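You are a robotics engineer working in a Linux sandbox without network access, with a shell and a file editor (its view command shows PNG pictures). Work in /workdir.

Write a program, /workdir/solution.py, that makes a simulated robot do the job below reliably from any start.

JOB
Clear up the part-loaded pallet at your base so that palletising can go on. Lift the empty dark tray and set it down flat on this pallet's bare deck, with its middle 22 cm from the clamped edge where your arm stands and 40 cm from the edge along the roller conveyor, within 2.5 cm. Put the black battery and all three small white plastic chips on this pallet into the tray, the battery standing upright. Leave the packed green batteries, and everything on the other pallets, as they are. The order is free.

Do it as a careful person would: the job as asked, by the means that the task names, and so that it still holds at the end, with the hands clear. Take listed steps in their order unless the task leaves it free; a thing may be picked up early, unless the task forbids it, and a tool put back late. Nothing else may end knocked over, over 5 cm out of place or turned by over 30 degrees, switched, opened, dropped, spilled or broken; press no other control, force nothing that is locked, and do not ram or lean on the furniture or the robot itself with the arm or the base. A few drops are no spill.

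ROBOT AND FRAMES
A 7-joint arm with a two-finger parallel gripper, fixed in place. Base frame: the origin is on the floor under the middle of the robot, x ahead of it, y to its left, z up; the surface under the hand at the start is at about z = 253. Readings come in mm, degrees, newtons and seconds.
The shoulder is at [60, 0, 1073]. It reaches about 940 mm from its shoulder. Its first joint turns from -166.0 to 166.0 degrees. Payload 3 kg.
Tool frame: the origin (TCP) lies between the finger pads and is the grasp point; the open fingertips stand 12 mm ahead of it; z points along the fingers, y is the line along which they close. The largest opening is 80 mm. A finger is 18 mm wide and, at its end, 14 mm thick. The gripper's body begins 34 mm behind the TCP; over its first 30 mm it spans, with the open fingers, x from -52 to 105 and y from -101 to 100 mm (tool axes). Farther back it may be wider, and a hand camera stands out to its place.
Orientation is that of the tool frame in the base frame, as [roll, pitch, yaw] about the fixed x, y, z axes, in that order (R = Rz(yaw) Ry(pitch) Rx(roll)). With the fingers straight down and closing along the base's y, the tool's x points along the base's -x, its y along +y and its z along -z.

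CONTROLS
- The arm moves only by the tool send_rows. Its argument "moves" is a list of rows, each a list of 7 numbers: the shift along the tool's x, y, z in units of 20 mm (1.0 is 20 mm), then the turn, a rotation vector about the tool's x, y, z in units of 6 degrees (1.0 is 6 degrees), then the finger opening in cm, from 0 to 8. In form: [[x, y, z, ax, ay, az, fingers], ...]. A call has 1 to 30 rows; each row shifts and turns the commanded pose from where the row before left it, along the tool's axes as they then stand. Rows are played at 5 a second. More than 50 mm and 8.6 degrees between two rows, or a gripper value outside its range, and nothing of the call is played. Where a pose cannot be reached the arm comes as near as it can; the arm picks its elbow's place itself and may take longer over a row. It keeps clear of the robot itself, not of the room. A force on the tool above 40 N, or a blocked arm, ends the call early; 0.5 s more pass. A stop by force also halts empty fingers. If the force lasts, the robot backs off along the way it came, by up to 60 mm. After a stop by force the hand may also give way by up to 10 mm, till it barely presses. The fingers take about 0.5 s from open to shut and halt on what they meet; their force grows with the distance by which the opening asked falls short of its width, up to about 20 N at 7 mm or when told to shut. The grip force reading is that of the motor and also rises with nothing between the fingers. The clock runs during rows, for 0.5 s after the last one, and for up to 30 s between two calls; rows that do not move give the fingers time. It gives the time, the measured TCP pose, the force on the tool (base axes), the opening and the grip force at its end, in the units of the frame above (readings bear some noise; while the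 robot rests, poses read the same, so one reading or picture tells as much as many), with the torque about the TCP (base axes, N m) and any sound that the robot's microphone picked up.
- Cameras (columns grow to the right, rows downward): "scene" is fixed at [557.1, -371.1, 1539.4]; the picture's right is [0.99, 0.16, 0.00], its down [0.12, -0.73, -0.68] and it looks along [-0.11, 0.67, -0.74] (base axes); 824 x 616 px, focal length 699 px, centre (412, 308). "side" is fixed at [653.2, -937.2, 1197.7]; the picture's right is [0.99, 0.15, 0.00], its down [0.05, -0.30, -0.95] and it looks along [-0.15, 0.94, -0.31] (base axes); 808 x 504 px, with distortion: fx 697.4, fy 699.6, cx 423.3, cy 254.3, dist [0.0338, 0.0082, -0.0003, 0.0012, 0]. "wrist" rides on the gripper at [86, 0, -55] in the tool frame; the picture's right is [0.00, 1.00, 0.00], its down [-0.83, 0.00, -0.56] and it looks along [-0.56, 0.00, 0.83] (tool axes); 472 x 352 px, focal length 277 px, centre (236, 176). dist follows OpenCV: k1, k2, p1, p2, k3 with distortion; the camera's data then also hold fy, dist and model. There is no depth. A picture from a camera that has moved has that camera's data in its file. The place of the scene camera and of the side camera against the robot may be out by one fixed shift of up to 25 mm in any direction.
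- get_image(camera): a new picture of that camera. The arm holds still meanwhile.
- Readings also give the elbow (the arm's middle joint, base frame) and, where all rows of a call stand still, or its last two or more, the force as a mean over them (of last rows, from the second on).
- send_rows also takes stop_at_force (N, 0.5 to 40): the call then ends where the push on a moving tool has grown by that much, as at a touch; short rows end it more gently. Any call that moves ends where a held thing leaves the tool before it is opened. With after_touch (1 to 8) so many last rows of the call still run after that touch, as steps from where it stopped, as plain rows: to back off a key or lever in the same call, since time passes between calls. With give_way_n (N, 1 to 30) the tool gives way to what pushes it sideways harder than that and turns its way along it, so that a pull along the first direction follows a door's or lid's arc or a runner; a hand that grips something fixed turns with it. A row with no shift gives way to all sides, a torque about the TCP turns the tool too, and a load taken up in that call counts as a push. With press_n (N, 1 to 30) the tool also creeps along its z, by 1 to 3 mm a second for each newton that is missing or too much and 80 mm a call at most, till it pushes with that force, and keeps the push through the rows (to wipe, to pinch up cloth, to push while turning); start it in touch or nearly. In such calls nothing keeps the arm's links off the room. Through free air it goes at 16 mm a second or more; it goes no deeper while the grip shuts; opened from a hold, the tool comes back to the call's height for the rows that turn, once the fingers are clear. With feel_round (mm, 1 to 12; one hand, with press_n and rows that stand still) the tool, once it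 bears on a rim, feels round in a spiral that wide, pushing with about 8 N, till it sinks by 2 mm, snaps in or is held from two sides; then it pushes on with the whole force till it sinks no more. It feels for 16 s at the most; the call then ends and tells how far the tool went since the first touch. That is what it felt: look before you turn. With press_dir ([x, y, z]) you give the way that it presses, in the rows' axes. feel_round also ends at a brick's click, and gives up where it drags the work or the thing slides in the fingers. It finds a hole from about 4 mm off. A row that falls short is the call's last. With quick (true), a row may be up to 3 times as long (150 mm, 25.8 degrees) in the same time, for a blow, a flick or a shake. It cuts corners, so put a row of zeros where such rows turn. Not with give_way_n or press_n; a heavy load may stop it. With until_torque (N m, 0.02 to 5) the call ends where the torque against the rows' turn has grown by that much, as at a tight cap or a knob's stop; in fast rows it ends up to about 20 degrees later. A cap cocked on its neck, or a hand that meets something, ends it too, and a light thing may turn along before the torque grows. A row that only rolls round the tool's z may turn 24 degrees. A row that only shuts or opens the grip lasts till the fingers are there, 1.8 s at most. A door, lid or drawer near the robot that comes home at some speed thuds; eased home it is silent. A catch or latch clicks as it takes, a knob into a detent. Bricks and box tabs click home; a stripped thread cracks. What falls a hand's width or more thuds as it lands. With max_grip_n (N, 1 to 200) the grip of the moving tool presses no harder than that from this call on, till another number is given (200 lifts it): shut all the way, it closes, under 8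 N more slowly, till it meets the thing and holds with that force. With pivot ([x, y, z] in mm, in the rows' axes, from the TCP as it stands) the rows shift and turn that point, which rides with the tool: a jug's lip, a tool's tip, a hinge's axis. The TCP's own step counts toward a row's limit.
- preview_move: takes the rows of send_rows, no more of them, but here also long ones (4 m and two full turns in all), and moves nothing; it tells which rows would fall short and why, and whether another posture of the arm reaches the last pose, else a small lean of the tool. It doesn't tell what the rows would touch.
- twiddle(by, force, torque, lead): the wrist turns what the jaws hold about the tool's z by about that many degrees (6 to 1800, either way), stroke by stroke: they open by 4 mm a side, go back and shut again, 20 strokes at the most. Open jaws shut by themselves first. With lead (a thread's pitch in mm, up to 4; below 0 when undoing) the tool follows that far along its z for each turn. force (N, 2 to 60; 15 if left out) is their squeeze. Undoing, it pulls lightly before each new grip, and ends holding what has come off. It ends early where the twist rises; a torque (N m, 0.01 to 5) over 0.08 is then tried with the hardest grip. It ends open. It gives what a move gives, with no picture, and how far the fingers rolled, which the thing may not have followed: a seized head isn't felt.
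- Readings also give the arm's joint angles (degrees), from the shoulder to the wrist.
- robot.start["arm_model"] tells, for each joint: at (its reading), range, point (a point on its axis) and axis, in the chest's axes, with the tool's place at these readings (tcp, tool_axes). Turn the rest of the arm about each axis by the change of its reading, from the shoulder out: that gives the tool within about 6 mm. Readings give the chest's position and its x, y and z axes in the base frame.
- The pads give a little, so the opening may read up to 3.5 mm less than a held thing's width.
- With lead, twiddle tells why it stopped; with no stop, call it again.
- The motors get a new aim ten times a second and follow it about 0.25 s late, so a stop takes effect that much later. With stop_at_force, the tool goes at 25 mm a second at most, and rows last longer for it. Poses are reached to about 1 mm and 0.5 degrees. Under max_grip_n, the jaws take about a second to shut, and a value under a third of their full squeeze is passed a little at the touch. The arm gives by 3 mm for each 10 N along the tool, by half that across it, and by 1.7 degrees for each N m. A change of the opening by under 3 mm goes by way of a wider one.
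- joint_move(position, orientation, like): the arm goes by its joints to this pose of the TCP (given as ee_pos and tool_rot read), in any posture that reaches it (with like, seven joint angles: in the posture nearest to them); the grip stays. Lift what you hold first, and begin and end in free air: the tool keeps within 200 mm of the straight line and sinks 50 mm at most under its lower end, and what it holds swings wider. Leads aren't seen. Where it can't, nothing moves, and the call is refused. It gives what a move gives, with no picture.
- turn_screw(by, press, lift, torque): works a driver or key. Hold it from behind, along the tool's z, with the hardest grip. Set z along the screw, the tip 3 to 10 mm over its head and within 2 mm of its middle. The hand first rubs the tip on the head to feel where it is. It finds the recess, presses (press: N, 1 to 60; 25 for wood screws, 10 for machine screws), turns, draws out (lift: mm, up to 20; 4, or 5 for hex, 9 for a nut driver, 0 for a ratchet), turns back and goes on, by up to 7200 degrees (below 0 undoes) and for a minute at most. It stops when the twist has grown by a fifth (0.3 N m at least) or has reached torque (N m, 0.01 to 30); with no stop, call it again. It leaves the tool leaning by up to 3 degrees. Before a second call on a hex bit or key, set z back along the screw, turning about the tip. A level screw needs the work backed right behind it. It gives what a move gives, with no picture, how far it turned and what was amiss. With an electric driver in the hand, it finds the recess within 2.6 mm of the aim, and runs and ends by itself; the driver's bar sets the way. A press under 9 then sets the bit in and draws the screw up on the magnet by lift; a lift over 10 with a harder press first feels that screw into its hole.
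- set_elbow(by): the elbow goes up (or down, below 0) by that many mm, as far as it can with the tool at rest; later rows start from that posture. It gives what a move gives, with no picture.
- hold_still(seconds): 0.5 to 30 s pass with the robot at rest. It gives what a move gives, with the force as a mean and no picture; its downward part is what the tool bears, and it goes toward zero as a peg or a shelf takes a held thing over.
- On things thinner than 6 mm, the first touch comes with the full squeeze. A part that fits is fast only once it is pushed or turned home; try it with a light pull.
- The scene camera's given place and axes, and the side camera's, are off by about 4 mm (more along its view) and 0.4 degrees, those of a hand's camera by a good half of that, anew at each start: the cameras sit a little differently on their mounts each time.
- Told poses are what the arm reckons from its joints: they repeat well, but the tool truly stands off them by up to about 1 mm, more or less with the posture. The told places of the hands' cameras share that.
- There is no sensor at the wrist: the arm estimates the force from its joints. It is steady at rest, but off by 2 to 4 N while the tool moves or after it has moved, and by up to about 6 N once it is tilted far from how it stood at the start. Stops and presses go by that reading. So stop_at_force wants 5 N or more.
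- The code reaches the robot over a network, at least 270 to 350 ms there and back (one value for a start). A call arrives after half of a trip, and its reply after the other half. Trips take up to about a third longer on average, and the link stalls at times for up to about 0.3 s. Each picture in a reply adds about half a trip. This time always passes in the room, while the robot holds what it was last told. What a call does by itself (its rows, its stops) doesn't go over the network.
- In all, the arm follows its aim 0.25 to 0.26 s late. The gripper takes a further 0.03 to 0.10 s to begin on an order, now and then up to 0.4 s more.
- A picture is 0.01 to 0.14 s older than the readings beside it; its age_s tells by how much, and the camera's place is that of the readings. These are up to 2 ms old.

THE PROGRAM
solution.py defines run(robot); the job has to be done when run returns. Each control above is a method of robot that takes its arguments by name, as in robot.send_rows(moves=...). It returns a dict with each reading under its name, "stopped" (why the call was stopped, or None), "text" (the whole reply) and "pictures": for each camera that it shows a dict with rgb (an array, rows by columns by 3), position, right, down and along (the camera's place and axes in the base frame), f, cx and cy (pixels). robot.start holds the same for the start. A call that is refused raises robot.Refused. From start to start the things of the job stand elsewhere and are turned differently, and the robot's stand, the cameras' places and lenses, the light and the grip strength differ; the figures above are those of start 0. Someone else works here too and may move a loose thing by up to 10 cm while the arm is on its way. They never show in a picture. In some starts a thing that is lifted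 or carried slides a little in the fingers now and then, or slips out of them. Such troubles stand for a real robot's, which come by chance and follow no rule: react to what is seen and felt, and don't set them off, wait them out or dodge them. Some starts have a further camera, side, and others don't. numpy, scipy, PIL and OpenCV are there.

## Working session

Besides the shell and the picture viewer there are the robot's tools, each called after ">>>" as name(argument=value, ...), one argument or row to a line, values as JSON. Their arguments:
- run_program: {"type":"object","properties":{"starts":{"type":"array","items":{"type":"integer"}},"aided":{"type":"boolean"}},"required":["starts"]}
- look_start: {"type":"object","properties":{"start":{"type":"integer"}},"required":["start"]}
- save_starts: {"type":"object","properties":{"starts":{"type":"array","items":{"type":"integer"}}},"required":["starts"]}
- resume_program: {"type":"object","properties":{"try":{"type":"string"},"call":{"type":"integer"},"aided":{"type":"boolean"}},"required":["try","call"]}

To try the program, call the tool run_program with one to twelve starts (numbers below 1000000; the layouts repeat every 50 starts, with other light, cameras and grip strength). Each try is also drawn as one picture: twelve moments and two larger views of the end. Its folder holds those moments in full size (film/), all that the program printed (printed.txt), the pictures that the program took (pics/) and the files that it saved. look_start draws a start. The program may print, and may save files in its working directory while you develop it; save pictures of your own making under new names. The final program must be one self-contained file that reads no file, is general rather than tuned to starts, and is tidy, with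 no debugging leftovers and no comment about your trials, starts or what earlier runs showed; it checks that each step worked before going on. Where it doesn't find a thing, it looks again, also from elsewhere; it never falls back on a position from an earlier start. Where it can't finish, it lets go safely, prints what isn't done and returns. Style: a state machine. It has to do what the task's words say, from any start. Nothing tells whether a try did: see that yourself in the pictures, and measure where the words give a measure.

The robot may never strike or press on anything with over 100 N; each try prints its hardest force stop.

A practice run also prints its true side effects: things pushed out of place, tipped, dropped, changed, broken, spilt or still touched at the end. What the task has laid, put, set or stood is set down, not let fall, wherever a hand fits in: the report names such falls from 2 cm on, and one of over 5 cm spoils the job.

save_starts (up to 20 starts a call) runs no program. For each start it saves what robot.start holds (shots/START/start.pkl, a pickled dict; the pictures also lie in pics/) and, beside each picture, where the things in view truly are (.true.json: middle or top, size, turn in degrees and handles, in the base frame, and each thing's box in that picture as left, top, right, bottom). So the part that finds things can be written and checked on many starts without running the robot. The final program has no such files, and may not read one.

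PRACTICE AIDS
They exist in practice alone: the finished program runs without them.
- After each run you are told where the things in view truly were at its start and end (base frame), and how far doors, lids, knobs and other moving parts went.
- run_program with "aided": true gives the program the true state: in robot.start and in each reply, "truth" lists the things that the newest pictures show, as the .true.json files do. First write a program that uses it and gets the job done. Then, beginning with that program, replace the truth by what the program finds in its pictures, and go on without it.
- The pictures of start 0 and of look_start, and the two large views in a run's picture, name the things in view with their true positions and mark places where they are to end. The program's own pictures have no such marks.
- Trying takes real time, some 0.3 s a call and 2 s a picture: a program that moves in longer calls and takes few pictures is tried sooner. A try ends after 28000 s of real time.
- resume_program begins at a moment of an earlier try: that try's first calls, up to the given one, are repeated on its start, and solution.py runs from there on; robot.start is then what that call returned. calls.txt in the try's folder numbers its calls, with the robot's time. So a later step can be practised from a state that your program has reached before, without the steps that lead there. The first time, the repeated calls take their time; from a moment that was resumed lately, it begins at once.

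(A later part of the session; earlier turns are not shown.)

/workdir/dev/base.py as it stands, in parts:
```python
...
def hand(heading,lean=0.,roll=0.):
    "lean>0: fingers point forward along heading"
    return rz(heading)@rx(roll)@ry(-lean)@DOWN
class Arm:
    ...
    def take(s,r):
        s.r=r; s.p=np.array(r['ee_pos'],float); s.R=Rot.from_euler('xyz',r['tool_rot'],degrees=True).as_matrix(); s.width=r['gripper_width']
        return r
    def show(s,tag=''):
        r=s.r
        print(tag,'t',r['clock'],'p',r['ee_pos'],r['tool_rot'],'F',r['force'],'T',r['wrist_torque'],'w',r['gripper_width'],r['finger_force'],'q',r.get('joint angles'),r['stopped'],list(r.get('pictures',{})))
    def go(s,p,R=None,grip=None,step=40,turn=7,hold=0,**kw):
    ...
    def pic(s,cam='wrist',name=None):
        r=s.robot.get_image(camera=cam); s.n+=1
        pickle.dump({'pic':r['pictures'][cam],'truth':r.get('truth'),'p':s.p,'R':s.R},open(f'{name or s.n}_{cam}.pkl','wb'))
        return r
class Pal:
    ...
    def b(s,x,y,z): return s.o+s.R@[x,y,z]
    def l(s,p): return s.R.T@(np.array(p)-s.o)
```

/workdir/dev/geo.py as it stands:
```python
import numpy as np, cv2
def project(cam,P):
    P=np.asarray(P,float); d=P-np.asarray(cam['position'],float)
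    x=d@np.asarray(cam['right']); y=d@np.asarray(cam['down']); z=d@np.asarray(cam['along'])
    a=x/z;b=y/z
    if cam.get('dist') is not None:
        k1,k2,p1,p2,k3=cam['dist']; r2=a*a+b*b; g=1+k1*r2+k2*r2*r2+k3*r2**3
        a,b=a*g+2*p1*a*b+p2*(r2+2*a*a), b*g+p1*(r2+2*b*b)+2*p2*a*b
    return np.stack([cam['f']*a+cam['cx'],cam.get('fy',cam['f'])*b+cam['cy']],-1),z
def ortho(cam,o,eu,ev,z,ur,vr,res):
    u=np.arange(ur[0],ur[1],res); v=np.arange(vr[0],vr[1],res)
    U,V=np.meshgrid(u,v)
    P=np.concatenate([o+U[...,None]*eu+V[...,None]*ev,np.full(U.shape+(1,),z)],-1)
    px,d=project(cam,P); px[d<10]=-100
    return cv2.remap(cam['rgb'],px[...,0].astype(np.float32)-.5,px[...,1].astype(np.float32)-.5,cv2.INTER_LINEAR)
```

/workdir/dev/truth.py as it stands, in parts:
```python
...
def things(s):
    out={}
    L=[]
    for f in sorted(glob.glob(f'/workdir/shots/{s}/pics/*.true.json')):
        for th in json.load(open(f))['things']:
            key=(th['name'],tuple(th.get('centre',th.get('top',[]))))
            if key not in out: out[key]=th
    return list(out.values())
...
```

```bash
cd /workdir; ls runs/003_start0 runs/003_start0/pics; cat runs/003_start0/calls.txt | cut -c1-200 | head -8; head -c 1500 runs/003_start0/printed.txt; cat > dev/mont.py <<'E'
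import sys, cv2, numpy as np
out=sys.argv[1]; cols=int(sys.argv[2]); sc=float(sys.argv[3]); fs=sys.argv[4:]
ims=[cv2.imread(f) for f in fs]
h,w=ims[0].shape[:2]; w=int(w*sc); h=int(h*sc)
ims=[cv2.putText(cv2.resize(i,(w,h),interpolation=cv2.INTER_CUBIC if sc>1 else cv2.INTER_AREA),f.split('/')[-1][:-4],(4,14),0,0.5,(0,255,255),1) for i,f in zip(ims,fs)]
while len(ims)%cols: ims.append(np.zeros_like(ims[0]))
cv2.imwrite(out,np.vstack([np.hstack(ims[i:i+cols]) for i in range(0,len(ims),cols)]))
E
python3 dev/mont.py pics/a.png 3 1.2 runs/003_start0/pics/*wrist.png
```

```text
runs/003_start0:
10_scene.pkl
11_side.pkl
12_wrist.pkl
1_wrist.pkl
2_wrist.pkl
3_wrist.pkl
4_wrist.pkl
5_wrist.pkl
6_scene.pkl
7_side.pkl
8_wrist.pkl
9_wrist.pkl
calls.txt
film
film.png
pics
printed.txt
solution.py

runs/003_start0/pics:
000_scene.json
000_scene.png
000_side.json
000_side.png
000_wrist.json
000_wrist.png
002_wrist.json
002_wrist.png
005_wrist.json
005_wrist.png
007_wrist.json
007_wrist.png
010_wrist.json
010_wrist.png
012_wrist.json
012_wrist.png
013_scene.json
013_scene.png
014_side.json
014_side.png
018_wrist.json
018_wrist.png
022_wrist.json
022_wrist.png
023_scene.json
023_scene.png
024_side.json
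024_side.png
026_wrist.json
026_wrist.png
1 2.3 s send_rows
2 2.6 s get_image
3 6.2 s send_rows
4 6.5 s get_image
5 8.8 s send_rows
6 9.2 s get_image
7 11.4 s send_rows
8 11.8 s get_image
<class 'list'> [{'name': 'dark tray', 'centre': [679.0, 537.0, 730.0], 'size': [416.0, 310.0, 50.0], 'yaw': -45.0, 'tilt': 0, 'foot_top_z': [705.0, 755.0]}, {'name': 'near left pallet', 'top': [441.0, 252.0, 620.0], 'size': [840.0, 320.0], 'yaw': -45.0}, {'name': 'plastic chip', 'centre': [274.0, 209.0, 622.0], 'size': [29.0, 18.0, 4.0], 'yaw': 5.0, 'tilt': 0, 'foot_top_z': [620.0, 624.0]}, {'name': 'plastic chip', 'centre': [614.0, 54.0, 622.0], 'size': [26.0, 18.0, 4.0], 'yaw': -145.0, 'tilt': 0, 'foot_top_z': [620.0, 624.0]}, {'name': 'plastic chip', 'centre': [104.0, 605.0, 622.0], 'size': [29.0, 18.0, 4.0], 'yaw': 151.0, 'tilt': 0, 'foot_top_z': [620.0, 624.0]}, {'name': 'battery', 'centre': [277.0, 304.0, 667.0], 'size': [103.0, 65.0, 94.0], 'yaw': -38.0, 'tilt': 0, 'foot_top_z': [620.0, 714.0]}, {'name': 'light green battery', 'centre': [566.0, 484.0, 662.0], 'size': [112.0, 69.0, 85.0], 'yaw': -45.0, 'tilt': 0, 'foot_top_z': [620.0, 705.0]}, {'name': 'light green battery', 'centre': [647.0, 403.0, 662.0], 'size': [112.0, 69.0, 85.0], 'yaw': -45.0, 'tilt': 0, 'foot_top_z': [620.0, 705.0]}]
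['Refused', 'start']
 t 2.3 p [551.2, 84.8, 1079.6] [179.6, -20.0, -134.6] F [-2.5, -0.2, 0.1] T [-0.02, -0.13, 0.16] w 80.1 0.0 q [27.1, 1.7, -13.5, 113.1, -9.8, 82.7, -29.1] None []
clock: 2.3
ee_pos: [551.2, 84.8, 1079.6]
tool_rot: [179.6, -20.0, -134.6]
force: [-2.5, -0.2, 0.1]
wrist_torque: [-0.02, -0.13, 0.16]
gripper_width: 80.1
finger_force: 0.0
joint angles: [27.1, 1.7, -13.
```

View /workdir/pics/a.png

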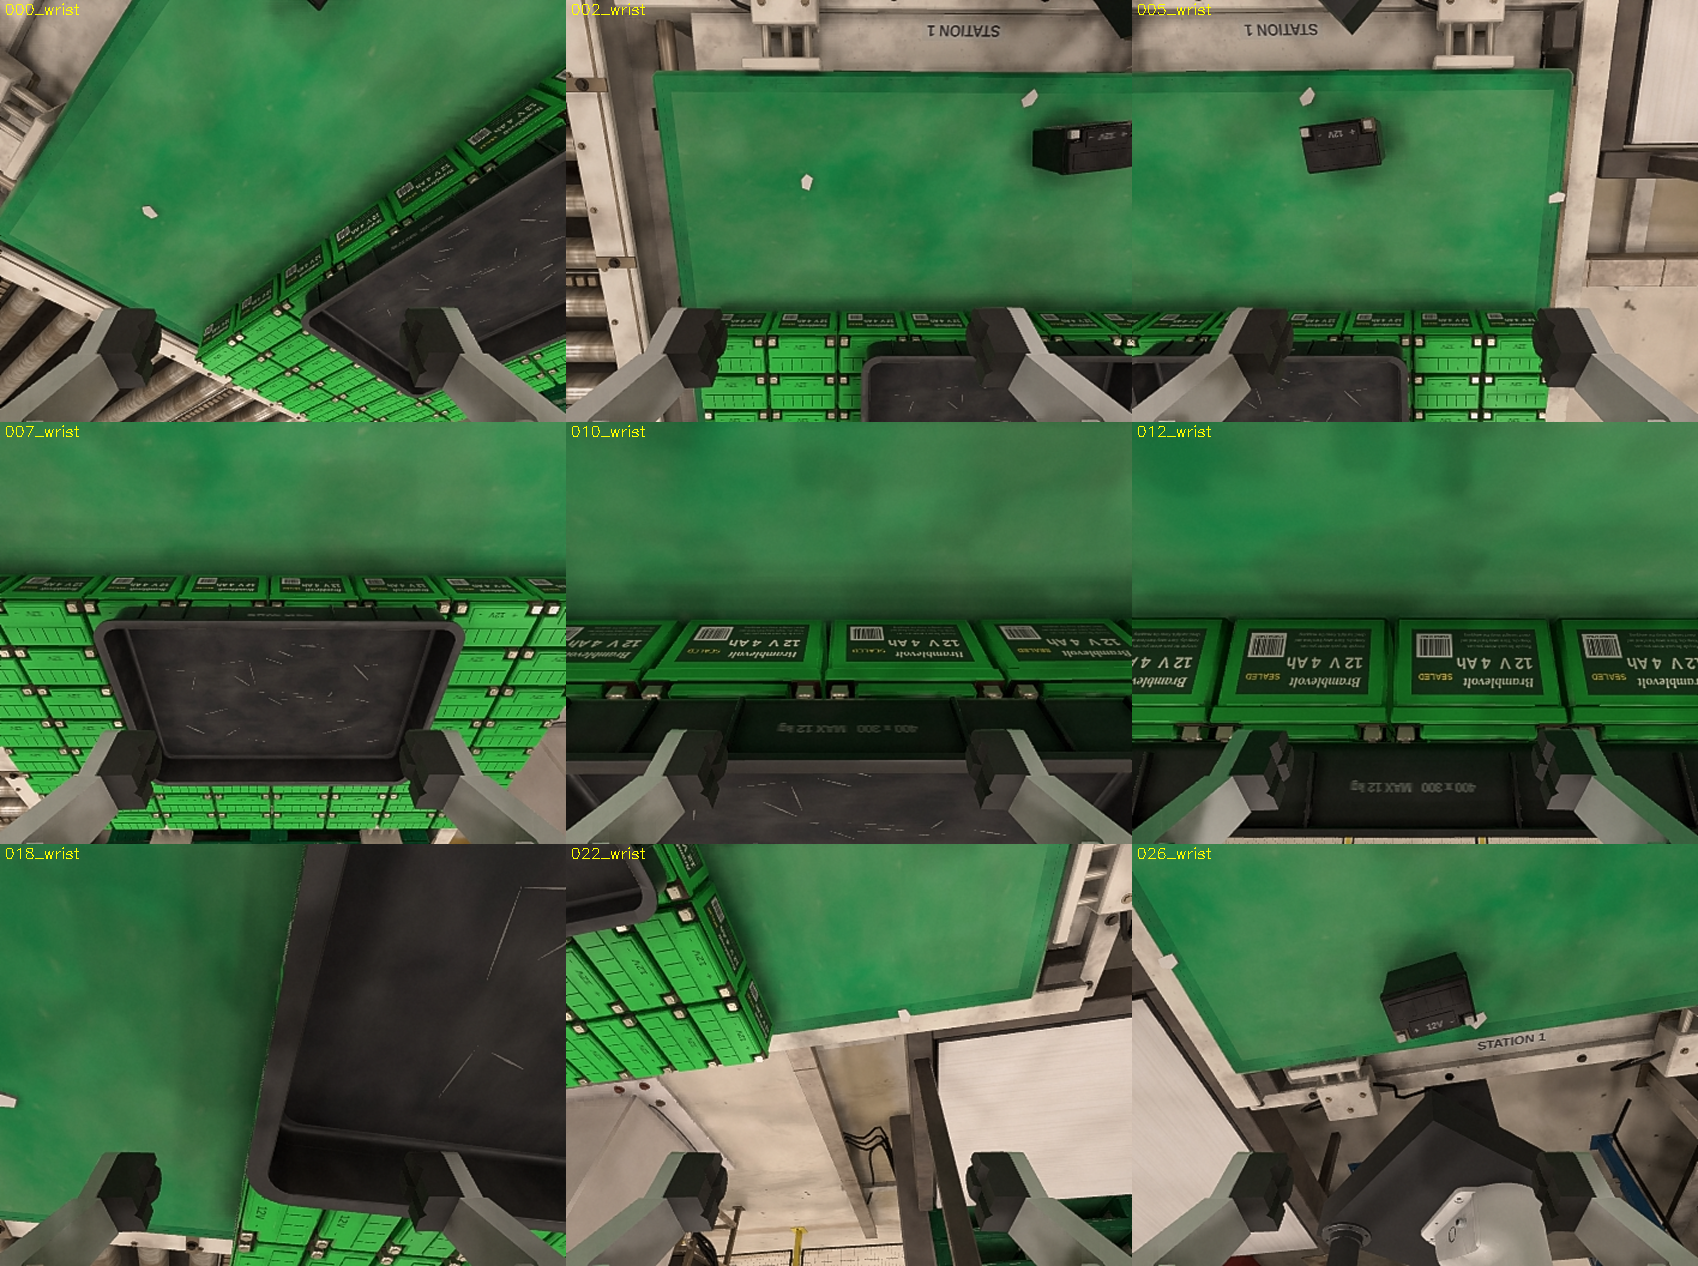

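```bash
cd /workdir; python3 dev/mont.py pics/a.png 2 1.0 runs/003_start0/pics/023_scene.png runs/003_start0/pics/024_side.png shots/4/pics/000_side.png shots/3/pics/000_side.png; python3 dev/mont.py pics/b.png 2 1.8 runs/003_start0/pics/005_wrist.png runs/003_start0/pics/022_wrist.png runs/003_start0/pics/026_wrist.png runs/003_start0/pics/012_wrist.png
```

```text
(no output)
```

View /workdir/pics/a.png

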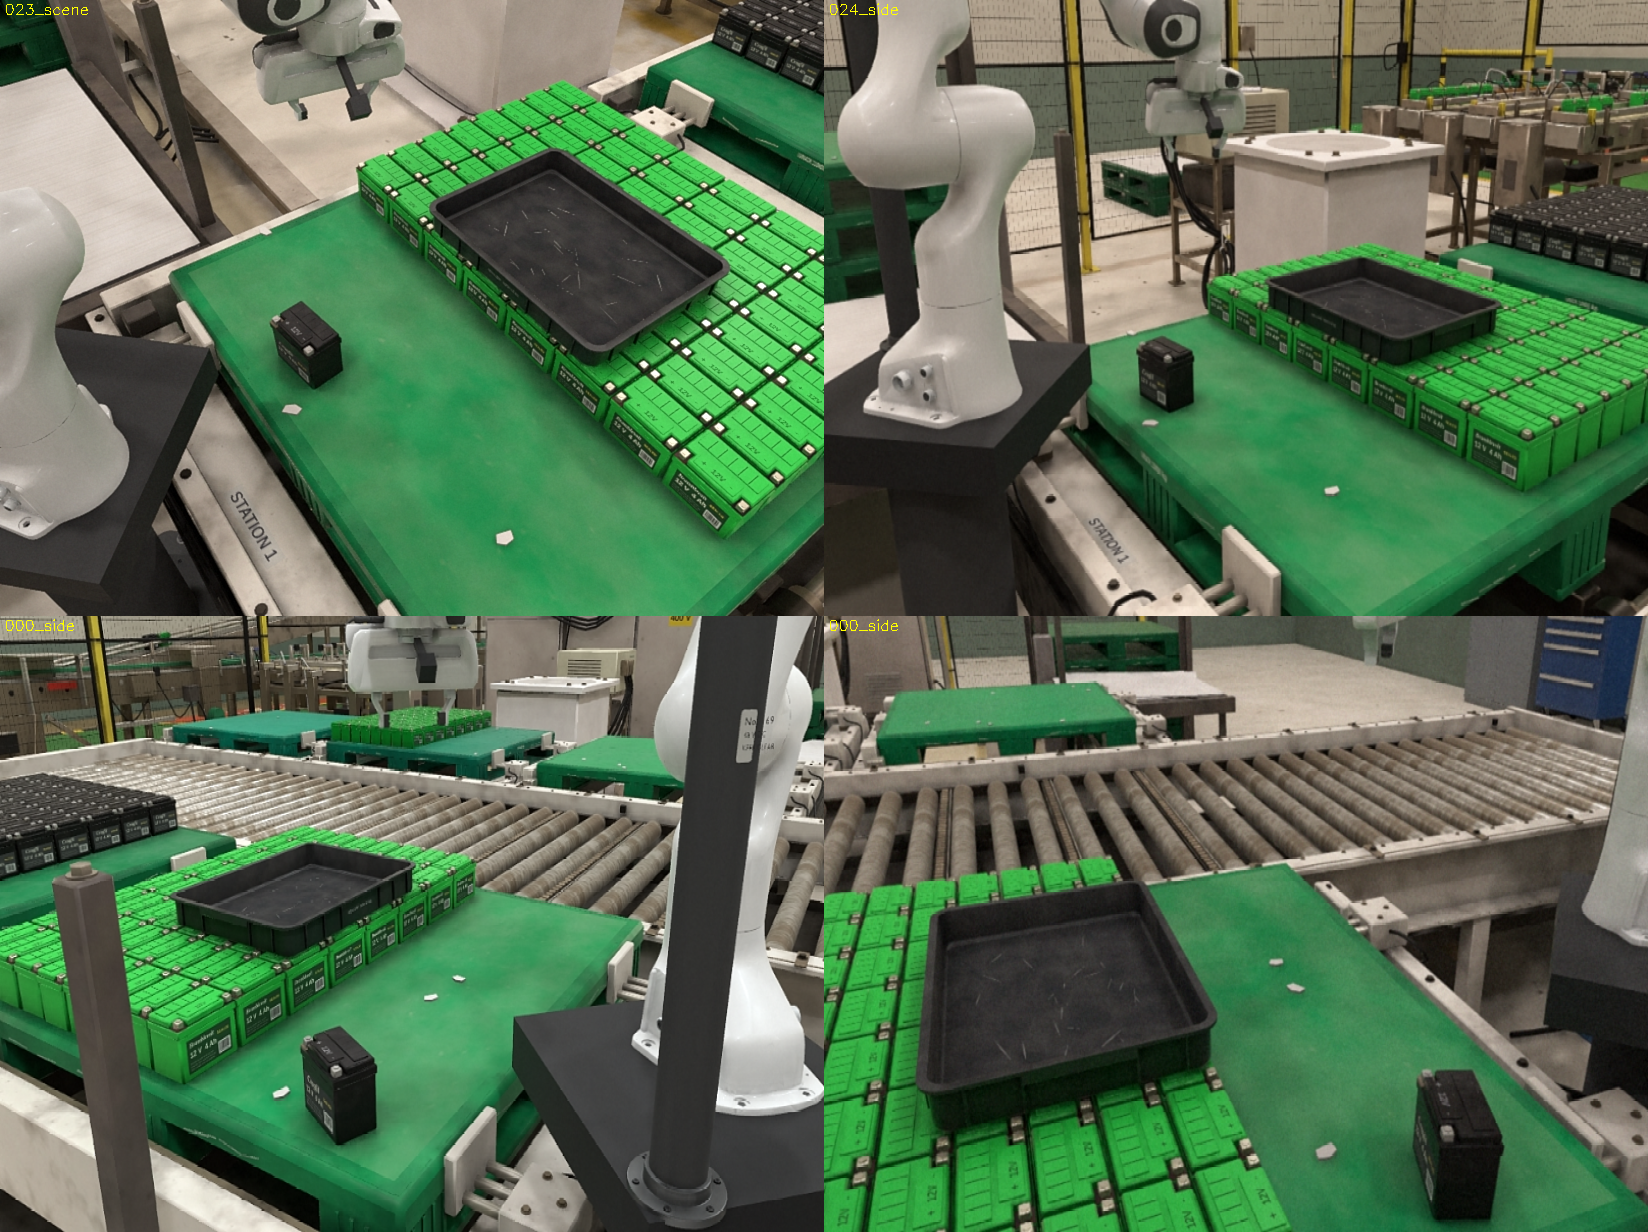

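View /workdir/pics/b.png

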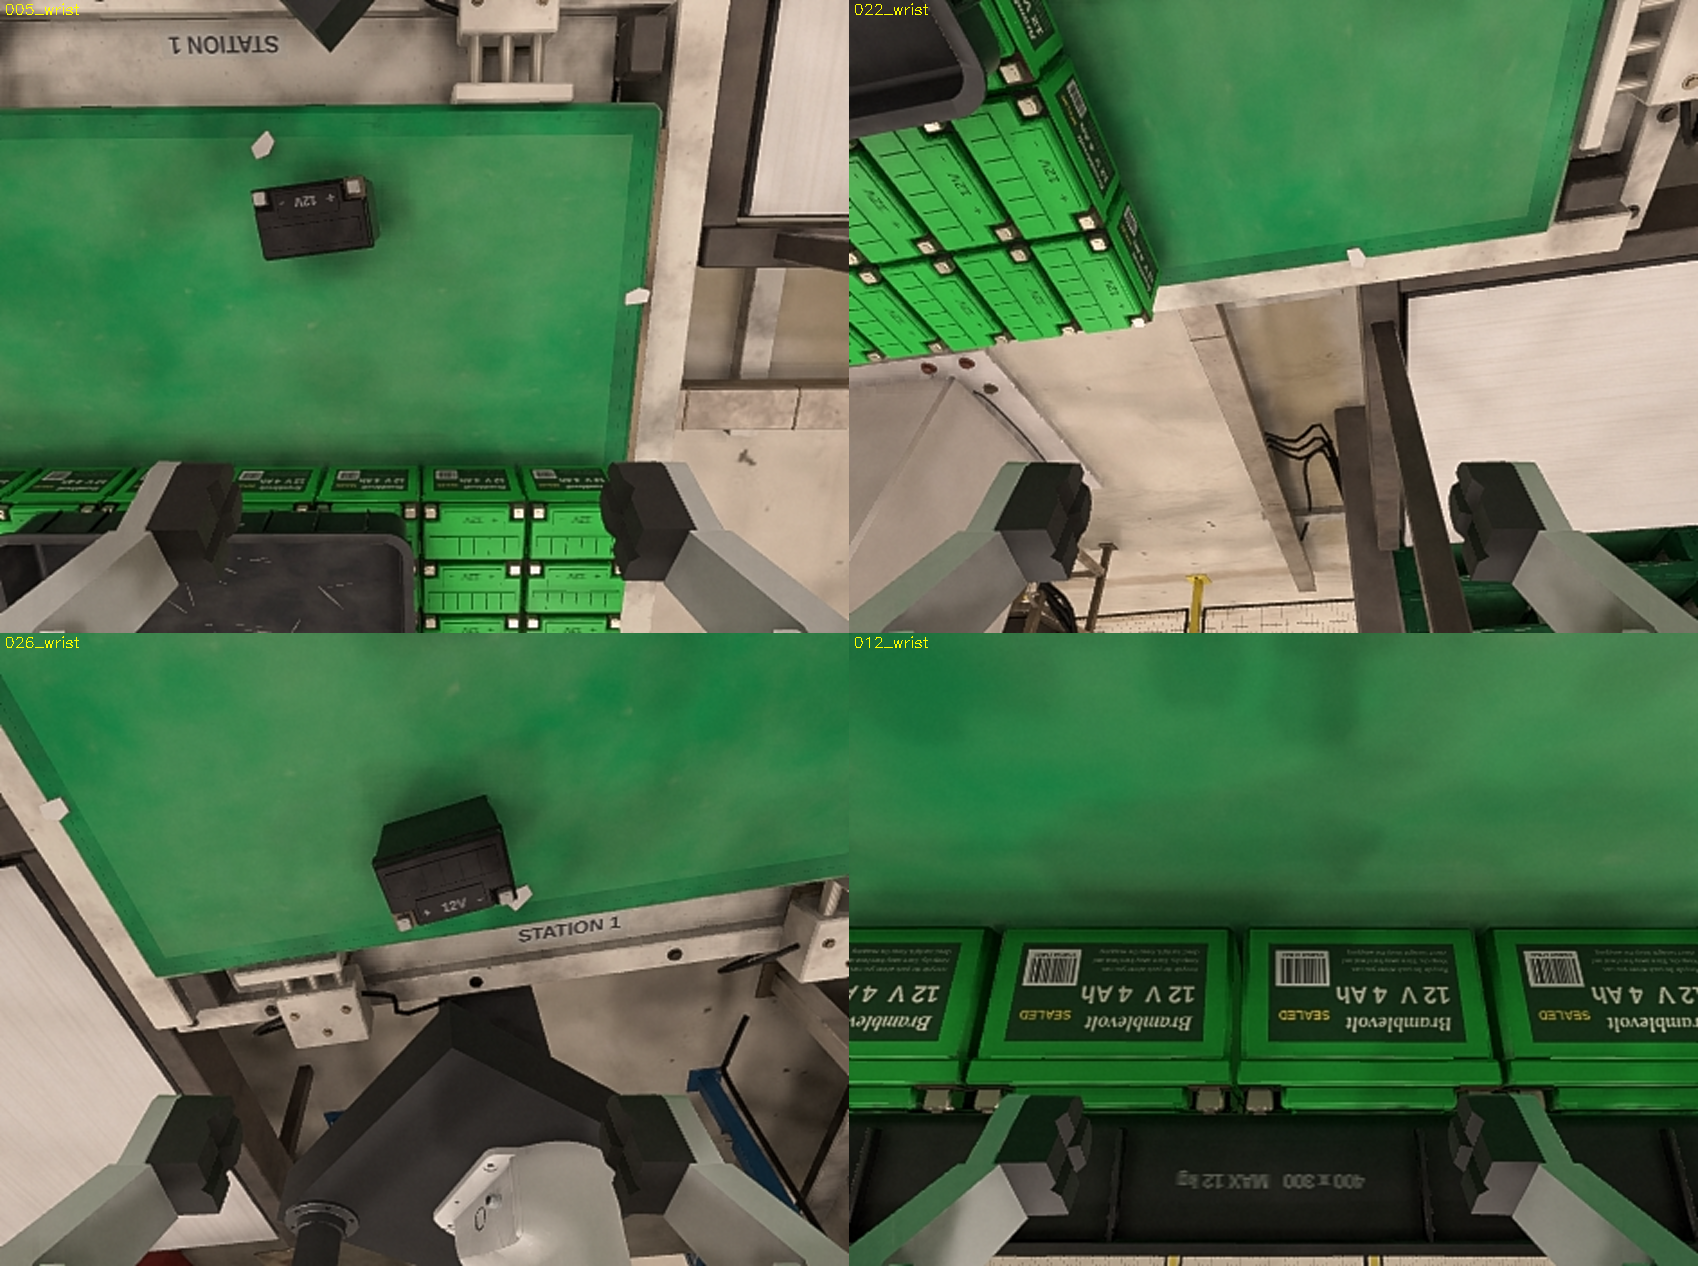

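```bash
cd /workdir; cat > dev/tri.py <<'E'
import sys,json; sys.path.insert(0,'/workdir/dev')
from geo import *; from base import *; from truth import things
def ray(c,u,v):
    d=np.array(c['along'])+np.array(c['right'])*(u-c['cx'])/c['f']+np.array(c['down'])*(v-c['cy'])/c.get('fy',c['f']); return np.array(c['position']),d/np.linalg.norm(d)
def tri(rs):
    A=sum(np.eye(3)-np.outer(d,d) for o,d in rs); b=sum((np.eye(3)-np.outer(d,d))@o for o,d in rs); p=np.linalg.solve(A,b)
    return p,[round(float(np.linalg.norm(np.cross(p-o,d))),1) for o,d in rs]
if __name__=='__main__':
    C=lambda n: json.load(open(f'/workdir/runs/003_start0/pics/{n}.json'))
    P=Pal(things(0)); P4=Pal(things(4))
    def T(name,*obs):
        p,e=tri([ray(C(n),u,v) for n,u,v in obs]); print(name,p.round(),P.l(p).round(),e)
    T('stand corner',('023_scene',209,348),('024_side',260,283),('026_wrist',251,233))
    T('stand corner low',('023_scene',220,366),('026_wrist',251,206),('005_wrist',184,28))
    T('stand corner2',('023_scene',104,587),('024_side',166,368))
    o,d=ray(json.load(open('/workdir/shots/4/pics/000_side.json')),83*808/824,(874-616)*504/616)
    r4=(P4.l(o),P4.R.T@d); o,d=ray(C('024_side'),233,109); r0=(P.l(o),P.R.T@d); print('post top',tri([r4,r0]))
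    T('post foot',('005_wrist',432,138),('022_wrist',297,180))
    T('clamp corner',('005_wrist',318,47),('026_wrist',127,187),('023_scene',181,301))
    for n,u,v in [('012_wrist',(1120-849)/1.8,(1140-633)/1.8),('012_wrist',(1420-849)/1.8,(1140-633)/1.8),('012_wrist',(868-849)/1.8,(1140-633)/1.8),('012_wrist',236,(1256-633)/1.8),('012_wrist',236,(1243-633)/1.8),('012_wrist',236,(927-633)/1.8)]:
        o,d=ray(C(n),u,v); o=P.l(o); d=P.R.T@d; print([(o+d*(x-o[0])/d[0]).round(1) for x in (405,415)])
E
python3 dev/tri.py
```

```text
stand corner [163. 219. 750.] [-30. 669. 750.] [3.5, 3.1, 0.6]
stand corner low [167. 223. 700.] [-24. 669. 700.] [4.4, 5.6, 1.4]
stand corner2 [ 167. -131.  752.] [-274.  419.  752.] [0.3, 0.3]
post top (array([ 164.42117852, 1227.81495837, 1006.5819029 ]), [0.4, 0.4])
post foot [-70. 727. 521.] [ 165. 1193.  521.] [1.4, 1.4]
clamp corner [ 18. 401. 627.] [ -4. 900. 627.] [9.7, 10.3, 8.7]
[array([405. , 469.7, 715.5]), array([415. , 466.8, 715.5])]
[array([405. , 585.5, 715.2]), array([415. , 588.2, 715.1])]
[array([405. , 372.3, 715.8]), array([415. , 364.6, 715.8])]
[array([405. , 529.2, 754.1]), array([415. , 529.2, 756. ])]
[array([405. , 529.2, 750. ]), array([415. , 529.2, 751.7])]
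[array([405. , 528.9, 625.8]), array([415. , 528.8, 621.4])]
```

```bash
cd /workdir; cat >> dev/base.py <<'E'
def tell(a,P,names=('dark tray',),cam='scene'):
    r=a.pic(cam)
    for t in r['truth']:
        if t['name'] in names: print('   TRUE',t['name'],P.l(t['centre']).round(1),'yaw',t['yaw']-P.yaw,'tilt',t['tilt'],t['foot_top_z'],t['size'])
E
cat > dev/e2.py <<'E'
def run(robot):
    a=Arm(robot); tr=robot.start['truth']
    P=Pal(tr); H=lambda h,l=0,r=0: hand(P.yaw+h,l,r)
    a.go(P.b(412,530,820),H(-90),grip=50); a.show()
    a.take(robot.set_elbow(by=200)); a.show('elbow')
    a.go(P.b(412,530,727),H(-90),step=15,hold=3); a.show('down')
    a.go(a.p,grip=0,hold=6); a.show('shut'); a.pic(); tell(a,P)
    for dz in (10,10,20,20,30):
        a.go(a.p+[0,0,dz],H(-90),step=5,hold=4); a.show('lift'); tell(a,P)
    a.pic(); a.pic('side')
    a.take(robot.hold_still(seconds=10)); a.show('hold'); tell(a,P)
    a.go(a.p+[0,0,-90],H(-90),step=5,hold=4,stop_at_force=15); a.show('down'); tell(a,P)
    a.go(a.p,grip=50,hold=4); a.show('open'); tell(a,P)
    a.go(a.p+[0,0,100]); a.show()
E
cat dev/base.py dev/e2.py > solution.py
```

```text
(no output)
```

>>> run_program(
  starts=[0],
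  aided=true,
)

```text
start 0: the program ran to its end; ended at 43 s after 25 calls; force stops 0; side effects: none; picture: runs/004_start0/film.png
truly, at the start (base frame, mm): dark tray middle [679.0, 537.0, 730.0], turned -45.0 degrees; near left pallet top [441.0, 252.0, 620.0], turned -45.0 degrees; plastic chip middle [274.0, 209.0, 622.0], turned 5.0 degrees; plastic chip middle [614.0, 54.0, 622.0], turned -145.0 degrees; plastic chip middle [104.0, 605.0, 622.0], turned 151.0 degrees; battery middle [277.0, 304.0, 667.0], turned -38.0 degrees; light green battery middle [566.0, 484.0, 662.0], turned -45.0 degrees; light green battery middle [647.0, 403.0, 662.0], turned -45.0 degrees
truly, at the end (base frame, mm): dark tray middle [665.0, 525.0, 730.0], turned -45.0 degrees; near left pallet top [441.0, 252.0, 620.0], turned -45.0 degrees; plastic chip middle [274.0, 209.0, 622.0], turned 5.0 degrees; plastic chip middle [614.0, 54.0, 622.0], turned -145.0 degrees; plastic chip middle [104.0, 605.0, 622.0], turned 151.0 degrees; battery middle [277.0, 304.0, 667.0], turned -38.0 degrees; light green battery middle [566.0, 484.0, 662.0], turned -45.0 degrees; light green battery middle [647.0, 403.0, 662.0], turned -45.0 degrees; light green battery middle [617.0, 533.0, 662.0], turned -45.0 degrees; light green battery middle [698.0, 452.0, 662.0], turned -45.0 degrees; light green battery middle [485.0, 565.0, 662.0], turned -45.0 degrees; light green battery middle [667.0, 584.0, 662.0], turned -45.0 degrees; light green battery middle [536.0, 614.0, 662.0], turned -45.0 degrees; light green battery middle [748.0, 503.0, 662.0], turned -45.0 degrees; light green battery middle [728.0, 322.0, 662.0], turned -45.0 degrees; light green battery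 middle [779.0, 371.0, 662.0], turned -45.0 degrees
 0.15, 0.13] w 3.0 19.3 q [41.2, 51.7, -1.1, 93.9, 1.6, 34.4, 84.2] None []
   TRUE dark tray [560.5 529.9 730. ] yaw -90.0 tilt 0 [705.0, 755.0] [416.0, 310.0, 50.0]
lift t 11.8 p [574.2, 433.4, 736.0] [-179.5, 0.0, 134.8] F [-0.1, -0.4, -5.4] T [-0.57, 0.15, -0.15] w 3.3 19.7 q [41.3, 50.7, -1.3, 94.0, 1.6, 35.8, 84.4] None []
   TRUE dark tray [561.2 529.2 734. ] yaw -90.0 tilt 2 [705.0, 764.0] [416.0, 310.0, 50.0]
lift t 14.2 p [573.9, 433.4, 747.5] [179.9, 0.1, 134.7] F [0.3, 0.7, -5.0] T [-0.25, 0.68, 0.05] w 4.2 19.7 q [41.4, 49.0, -1.4, 95.3, 1.6, 35.6, 84.5] None []
   TRUE dark tray [561.2 529.2 740. ] yaw -90.0 tilt 4 [705.0, 776.0] [416.0, 310.0, 50.0]
lift t 17.1 p [574.4, 433.1, 767.3] [179.9, 0.1, 135.3] F [-0.4, 0.5, -4.8] T [-0.51, 0.15, -0.22] w 5.4 20.4 q [41.3, 46.6, -1.3, 96.3, 1.5, 37.0, 84.0] None []
   TRUE dark tray [560.5 529.9 750. ] yaw -90.0 tilt 8 [704.0, 795.0] [416.0, 310.0, 50.0]
lift t 20.0 p [573.9, 433.4, 787.4] [179.7, -0.2, 134.9] F [0.4, 1.0, -4.5] T [-0.26, 0.51, -0.29] w 6.6 19.8 q [41.3, 44.1, -1.3, 97.3, 1.7, 38.3, 84.1] None []
   TRUE dark tray [559.1 529.9 760. ] yaw -90.0 tilt 12 [704.0, 815.0] [416.0, 310.0, 50.0]
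lift t 23.3 p [574.2, 432.8, 817.0] [180.0, -0.3, 135.0] F [0.2, 0.4, -4.1] T [-0.3, 0.35, -0.27] w 8.4 20.0 q [41.2, 40.8, -1.3, 97.9, 1.7, 41.4, 83.9] None []
   TRUE dark tray [554.9 529.9 774. ] yaw -90.0 tilt 18 [703.0, 845.0] [416.0, 310.0, 50.0]
hold t 35.5 p [574.2, 432.9, 817.0] [-179.9, -0.3, 135.0] F [0.5, 0.7, -4.1] T [-0.45, 0.47, -0.27] w 8.4 19.8 q [41.2, 40.8, -1.3, 97.9, 1.7, 41.4, 84.0] None []
   TRUE dark tray [554.9 529.9 774. ] yaw -90.0 tilt 18 [703.0, 845.0] [416.0, 310.0, 50.0]
down t 37.8 p [570.7, 430.2, 801.8] [-179.4, 0.1, 135.1] F [-0.8, -1.9, -3.4] T [-0.35, 0.35, -0.14] w 7.2 19.8 q [41.6, 42.1, -1.6, 98.1, 1.4, 40.4, 84.3] stopped in row 5: the force on the tool changed by as much as was asked; the commanded pose now lies on the row's line, as far along as the tool got []
   TRUE dark tray [552.7 530.6 766. ] yaw -90.0 tilt 14 [703.0, 829.0] [416.0, 310.0, 50.0]
open t 40.5 p [570.8, 430.3, 801.9] [-179.8, 0.0, 135.1] F [-0.6, -0.6, -0.6] T [0.06, 0.12, -0.04] w 50.4 0.0 q [41.5, 42.0, -1.5, 98.5, 1.6, 39.8, 84.1] None []
   TRUE dark tray [541.4 530.6 730. ] yaw -90.0 tilt 0 [705.0, 755.0] [416.0, 310.0, 50.0]
 t 42.4 p [570.8, 430.5, 901.5] [-179.8, 0.0, 135.0] F [-0.2, 1.2, 0.3] T [-0.18, 0.09, -0.08] w 50.4 0.0 q [41.7, 31.8, -1.8, 99.1, 1.3, 49.3, 84.3] None []
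```

```bash
cd /workdir; head -8 runs/004_start0/printed.txt; ls runs/004_start0/pics/*.png; python3 dev/mont.py pics/a.png 2 1.0 $(ls runs/004_start0/pics/*side.png | tail -1) $(ls runs/004_start0/pics/*wrist.png | tail -2) $(ls runs/004_start0/pics/*scene.png | tail -3 | head -1)
```

```text
 t 2.3 p [573.5, 432.5, 819.6] [-179.9, 0.0, 135.1] F [-1.8, -0.8, 0.4] T [0.02, -0.11, -0.02] w 50.1 0.0 q [41.2, 40.5, -1.2, 98.1, 1.2, 41.6, 84.3] None []
elbow t 3.4 p [573.2, 432.4, 819.7] [179.9, 0.0, 135.3] F [-1.5, -0.6, -0.1] T [-0.06, -0.05, -0.03] w 50.1 0.1 q [41.2, 40.3, -1.2, 98.4, 1.2, 41.2, 84.1] None []
down t 6.2 p [574.4, 433.0, 727.5] [179.9, 0.0, 134.8] F [-0.5, 0.7, 0.5] T [-0.21, 0.16, 0.08] w 50.1 0.1 q [41.2, 51.7, -1.2, 94.0, 1.6, 34.3, 84.3] None []
shut t 8.8 p [574.3, 432.9, 727.5] [-180.0, 0.0, 134.9] F [-0.9, 0.6, 0.1] T [-0.14, 0.15, 0.13] w 3.0 19.3 q [41.2, 51.7, -1.1, 93.9, 1.6, 34.4, 84.2] None []
   TRUE dark tray [560.5 529.9 730. ] yaw -90.0 tilt 0 [705.0, 755.0] [416.0, 310.0, 50.0]
lift t 11.8 p [574.2, 433.4, 736.0] [-179.5, 0.0, 134.8] F [-0.1, -0.4, -5.4] T [-0.57, 0.15, -0.15] w 3.3 19.7 q [41.3, 50.7, -1.3, 94.0, 1.6, 35.8, 84.4] None []
   TRUE dark tray [561.2 529.2 734. ] yaw -90.0 tilt 2 [705.0, 764.0] [416.0, 310.0, 50.0]
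lift t 14.2 p [573.9, 433.4, 747.5] [179.9, 0.1, 134.7] F [0.3, 0.7, -5.0] T [-0.25, 0.68, 0.05] w 4.2 19.7 q [41.4, 49.0, -1.4, 95.3, 1.6, 35.6, 84.5] None []
runs/004_start0/pics/000_scene.png
runs/004_start0/pics/000_side.png
runs/004_start0/pics/000_wrist.png
runs/004_start0/pics/006_wrist.png
runs/004_start0/pics/007_scene.png
runs/004_start0/pics/009_scene.png
runs/004_start0/pics/011_scene.png
runs/004_start0/pics/013_scene.png
runs/004_start0/pics/015_scene.png
runs/004_start0/pics/017_scene.png
runs/004_start0/pics/018_wrist.png
runs/004_start0/pics/019_side.png
runs/004_start0/pics/022_scene.png
runs/004_start0/pics/024_scene.png
runs/004_start0/pics/026_scene.png
```

View /workdir/pics/a.png

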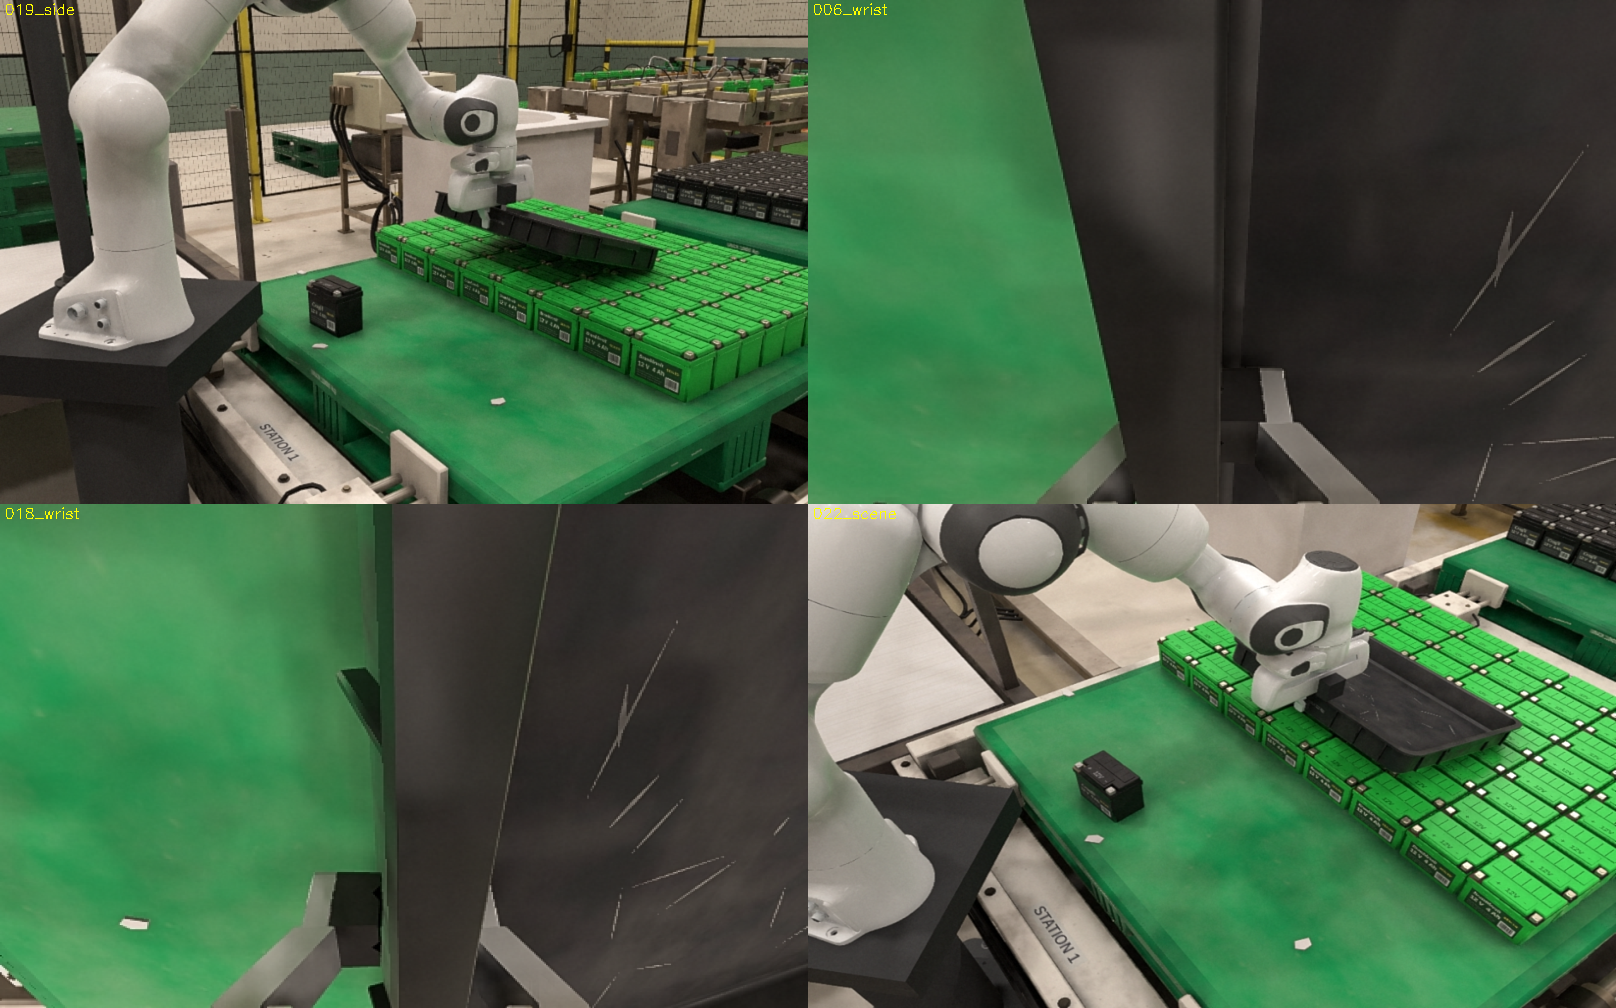

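```bash
cd /workdir; cat > dev/e3.py <<'E'
def run(robot):
    a=Arm(robot); tr=robot.start['truth']
    P=Pal(tr); H=lambda h,l=0,r=0: hand(P.yaw+h,l,r)
    a.go(P.b(413,530,820),H(-90),grip=50); 
    a.go(P.b(413,530,724),H(-90),step=15,hold=3); a.show('down')
    a.go(a.p,grip=0,hold=6); a.show('shut')
    for z in (800,840,870,900,930,960,990,1020,1050):
        a.go(P.b(413,530,z),H(-90),step=5,hold=4); a.show('lift'); tell(a,P,cam='side')
        if z in (870,930,990,1050): a.pic()
    a.take(robot.hold_still(seconds=10)); a.show('hold'); tell(a,P)
E
cat dev/base.py dev/e3.py > solution.py
```

```text
(no output)
```

>>> run_program(
  starts=[0],
  aided=true,
)

```text
start 0: the program ran to its end; ended at 54 s after 27 calls; force stops 0; side effects: tray is still touched; tray doesn't lie flat; picture: runs/005_start0/film.png
truly, at the start (base frame, mm): dark tray middle [679.0, 537.0, 730.0], turned -45.0 degrees; near left pallet top [441.0, 252.0, 620.0], turned -45.0 degrees; plastic chip middle [274.0, 209.0, 622.0], turned 5.0 degrees; plastic chip middle [614.0, 54.0, 622.0], turned -145.0 degrees; plastic chip middle [104.0, 605.0, 622.0], turned 151.0 degrees; battery middle [277.0, 304.0, 667.0], turned -38.0 degrees; light green battery middle [566.0, 484.0, 662.0], turned -45.0 degrees; light green battery middle [647.0, 403.0, 662.0], turned -45.0 degrees
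truly, at the end (base frame, mm): dark tray middle [670.0, 529.0, 983.0], turned -45.0 degrees; near left pallet top [441.0, 252.0, 620.0], turned -45.0 degrees; plastic chip middle [274.0, 209.0, 622.0], turned 5.0 degrees; plastic chip middle [614.0, 54.0, 622.0], turned -145.0 degrees; plastic chip middle [104.0, 605.0, 622.0], turned 151.0 degrees; battery middle [277.0, 304.0, 667.0], turned -38.0 degrees; light green battery middle [566.0, 484.0, 662.0], turned -45.0 degrees; light green battery middle [647.0, 403.0, 662.0], turned -45.0 degrees; light green battery middle [617.0, 533.0, 662.0], turned -45.0 degrees; light green battery middle [698.0, 452.0, 662.0], turned -45.0 degrees; light green battery middle [485.0, 565.0, 662.0], turned -45.0 degrees; light green battery middle [667.0, 584.0, 662.0], turned -45.0 degrees; light green battery middle [536.0, 614.0, 662.0], turned -45.0 degrees; light green battery middle [748.0, 503.0, 662.0], turned -45.0 degrees; light green battery middle [728.0, 322.0, 662.0], turned -45.0 degrees; light green battery middle [779.0, 371.0, 662.0], turned -45.0 degrees
 F [0.1, 0.3, -6.2] T [-0.62, 0.14, -0.07] w 7.5 20.2 q [41.3, 42.8, -1.3, 97.5, 1.6, 39.4, 84.0] None []
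   TRUE dark tray [559.1 529.9 767. ] yaw -90.0 tilt 15 [704.0, 831.0] [416.0, 310.0, 50.0]
lift t 16.3 p [574.2, 434.0, 840.5] [-179.8, -0.2, 135.1] F [-0.1, 0.0, -5.8] T [-0.2, 0.65, -0.03] w 10.5 20.2 q [41.4, 38.4, -1.4, 98.0, 1.5, 43.7, 84.1] None []
   TRUE dark tray [552.7 530.6 787. ] yaw -90.0 tilt 23 [703.0, 871.0] [416.0, 310.0, 50.0]
lift t 19.6 p [574.9, 433.3, 869.3] [179.9, 0.2, 135.0] F [0.5, 0.3, -6.5] T [-0.7, 0.64, -0.08] w 11.7 20.2 q [41.7, 35.4, -1.7, 98.4, 1.1, 46.1, 84.5] None []
   TRUE dark tray [549.9 529.2 808. ] yaw -90.0 tilt 26 [717.0, 900.0] [416.0, 310.0, 50.0]
lift t 23.6 p [574.3, 434.2, 900.2] [179.9, 0.2, 135.0] F [0.1, 0.4, -6.1] T [-0.66, 0.48, -0.22] w 11.7 20.6 q [41.8, 32.6, -1.8, 98.1, 1.0, 49.2, 84.6] None []
   TRUE dark tray [549.9 530.6 839. ] yaw -90.0 tilt 26 [746.0, 931.0] [416.0, 310.0, 50.0]
lift t 26.9 p [575.0, 433.4, 930.5] [-179.9, -0.3, 135.0] F [0.6, 0.0, -6.5] T [-0.68, 0.41, -0.17] w 12.0 19.8 q [41.4, 30.2, -1.6, 97.2, 1.4, 52.9, 84.2] None []
   TRUE dark tray [549.2 529.9 868. ] yaw -90.0 tilt 27 [776.0, 961.0] [416.0, 310.0, 50.0]
lift t 30.6 p [574.2, 433.7, 959.7] [-179.8, -0.1, 134.9] F [0.1, 0.7, -6.5] T [-0.85, 0.72, -0.11] w 12.3 19.7 q [41.6, 28.0, -1.7, 96.1, 1.1, 56.2, 84.5] None []
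   TRUE dark tray [548.5 530.6 895. ] yaw -90.0 tilt 28 [800.0, 989.0] [416.0, 310.0, 50.0]
lift t 34.1 p [574.9, 434.3, 989.8] [179.9, 0.3, 134.9] F [-0.4, 1.2, -6.1] T [-0.66, 0.56, -0.09] w 12.3 20.3 q [41.8, 26.0, -1.8, 94.7, 0.6, 59.3, 84.9] None []
   TRUE dark tray [549.2 529.9 925. ] yaw -90.0 tilt 28 [829.0, 1021.0] [416.0, 310.0, 50.0]
lift t 38.0 p [573.9, 433.6, 1019.3] [179.8, 0.1, 134.9] F [-0.3, 0.1, -6.8] T [-0.65, 0.5, -0.2] w 12.6 19.8 q [41.6, 24.1, -1.7, 93.0, 0.7, 62.7, 84.8] None []
   TRUE dark tray [547.8 529.9 955. ] yaw -90.0 tilt 28 [859.0, 1050.0] [416.0, 310.0, 50.0]
lift t 41.5 p [575.5, 433.8, 1049.9] [-179.7, 0.0, 134.9] F [-1.9, -0.3, -7.1] T [-0.51, 0.52, 0.13] w 12.6 19.5 q [41.5, 23.3, -1.7, 89.6, 0.7, 67.4, 84.7] None []
   TRUE dark tray [548.5 529.2 983. ] yaw -90.0 tilt 29 [887.0, 1080.0] [416.0, 310.0, 50.0]
hold t 53.1 p [575.5, 433.8, 1050.0] [-179.7, 0.0, 134.9] F [-1.4, -0.6, -6.3] T [-0.57, 0.43, 0.01] w 12.6 20.3 q [41.5, 23.3, -1.7, 89.6, 0.7, 67.4, 84.7] None []
   TRUE dark tray [547.8 529.9 983. ] yaw -90.0 tilt 29 [886.0, 1080.0] [416.0, 310.0, 50.0]
```

```bash
cd /workdir; ls dev runs; head -4 runs/005_start0/printed.txt; python3 dev/mont.py pics/a.png 2 1.0 $(ls runs/005_start0/pics/*side.png | tail -1) $(ls runs/005_start0/pics/*wrist.png | tail -1) $(ls runs/005_start0/pics/*scene.png | tail -1) $(ls runs/005_start0/pics/*side.png | tail -7 | head -1)
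```

```text
dev:
base.py
e1.py
e2.py
e3.py
geo.py
mont.py
o1.py
tri.py
truth.py

runs:
003_start0
004_start0
005_start0
down t 5.1 p [575.3, 433.9, 723.4] [179.9, 0.0, 135.1] F [-1.0, 1.1, -0.1] T [-0.27, 0.09, -0.04] w 50.1 0.1 q [41.1, 52.3, -1.1, 93.3, 1.5, 34.3, 84.1] None []
shut t 7.5 p [575.1, 433.7, 723.4] [180.0, 0.0, 135.0] F [-1.6, 0.2, -0.3] T [-0.35, 0.15, -0.15] w 3.0 20.5 q [41.1, 52.3, -1.1, 93.3, 1.5, 34.4, 84.2] None []
lift t 12.3 p [574.9, 433.4, 799.6] [179.7, -0.1, 135.1] F [0.1, 0.3, -6.2] T [-0.62, 0.14, -0.07] w 7.5 20.2 q [41.3, 42.8, -1.3, 97.5, 1.6, 39.4, 84.0] None []
   TRUE dark tray [559.1 529.9 767. ] yaw -90.0 tilt 15 [704.0, 831.0] [416.0, 310.0, 50.0]
```

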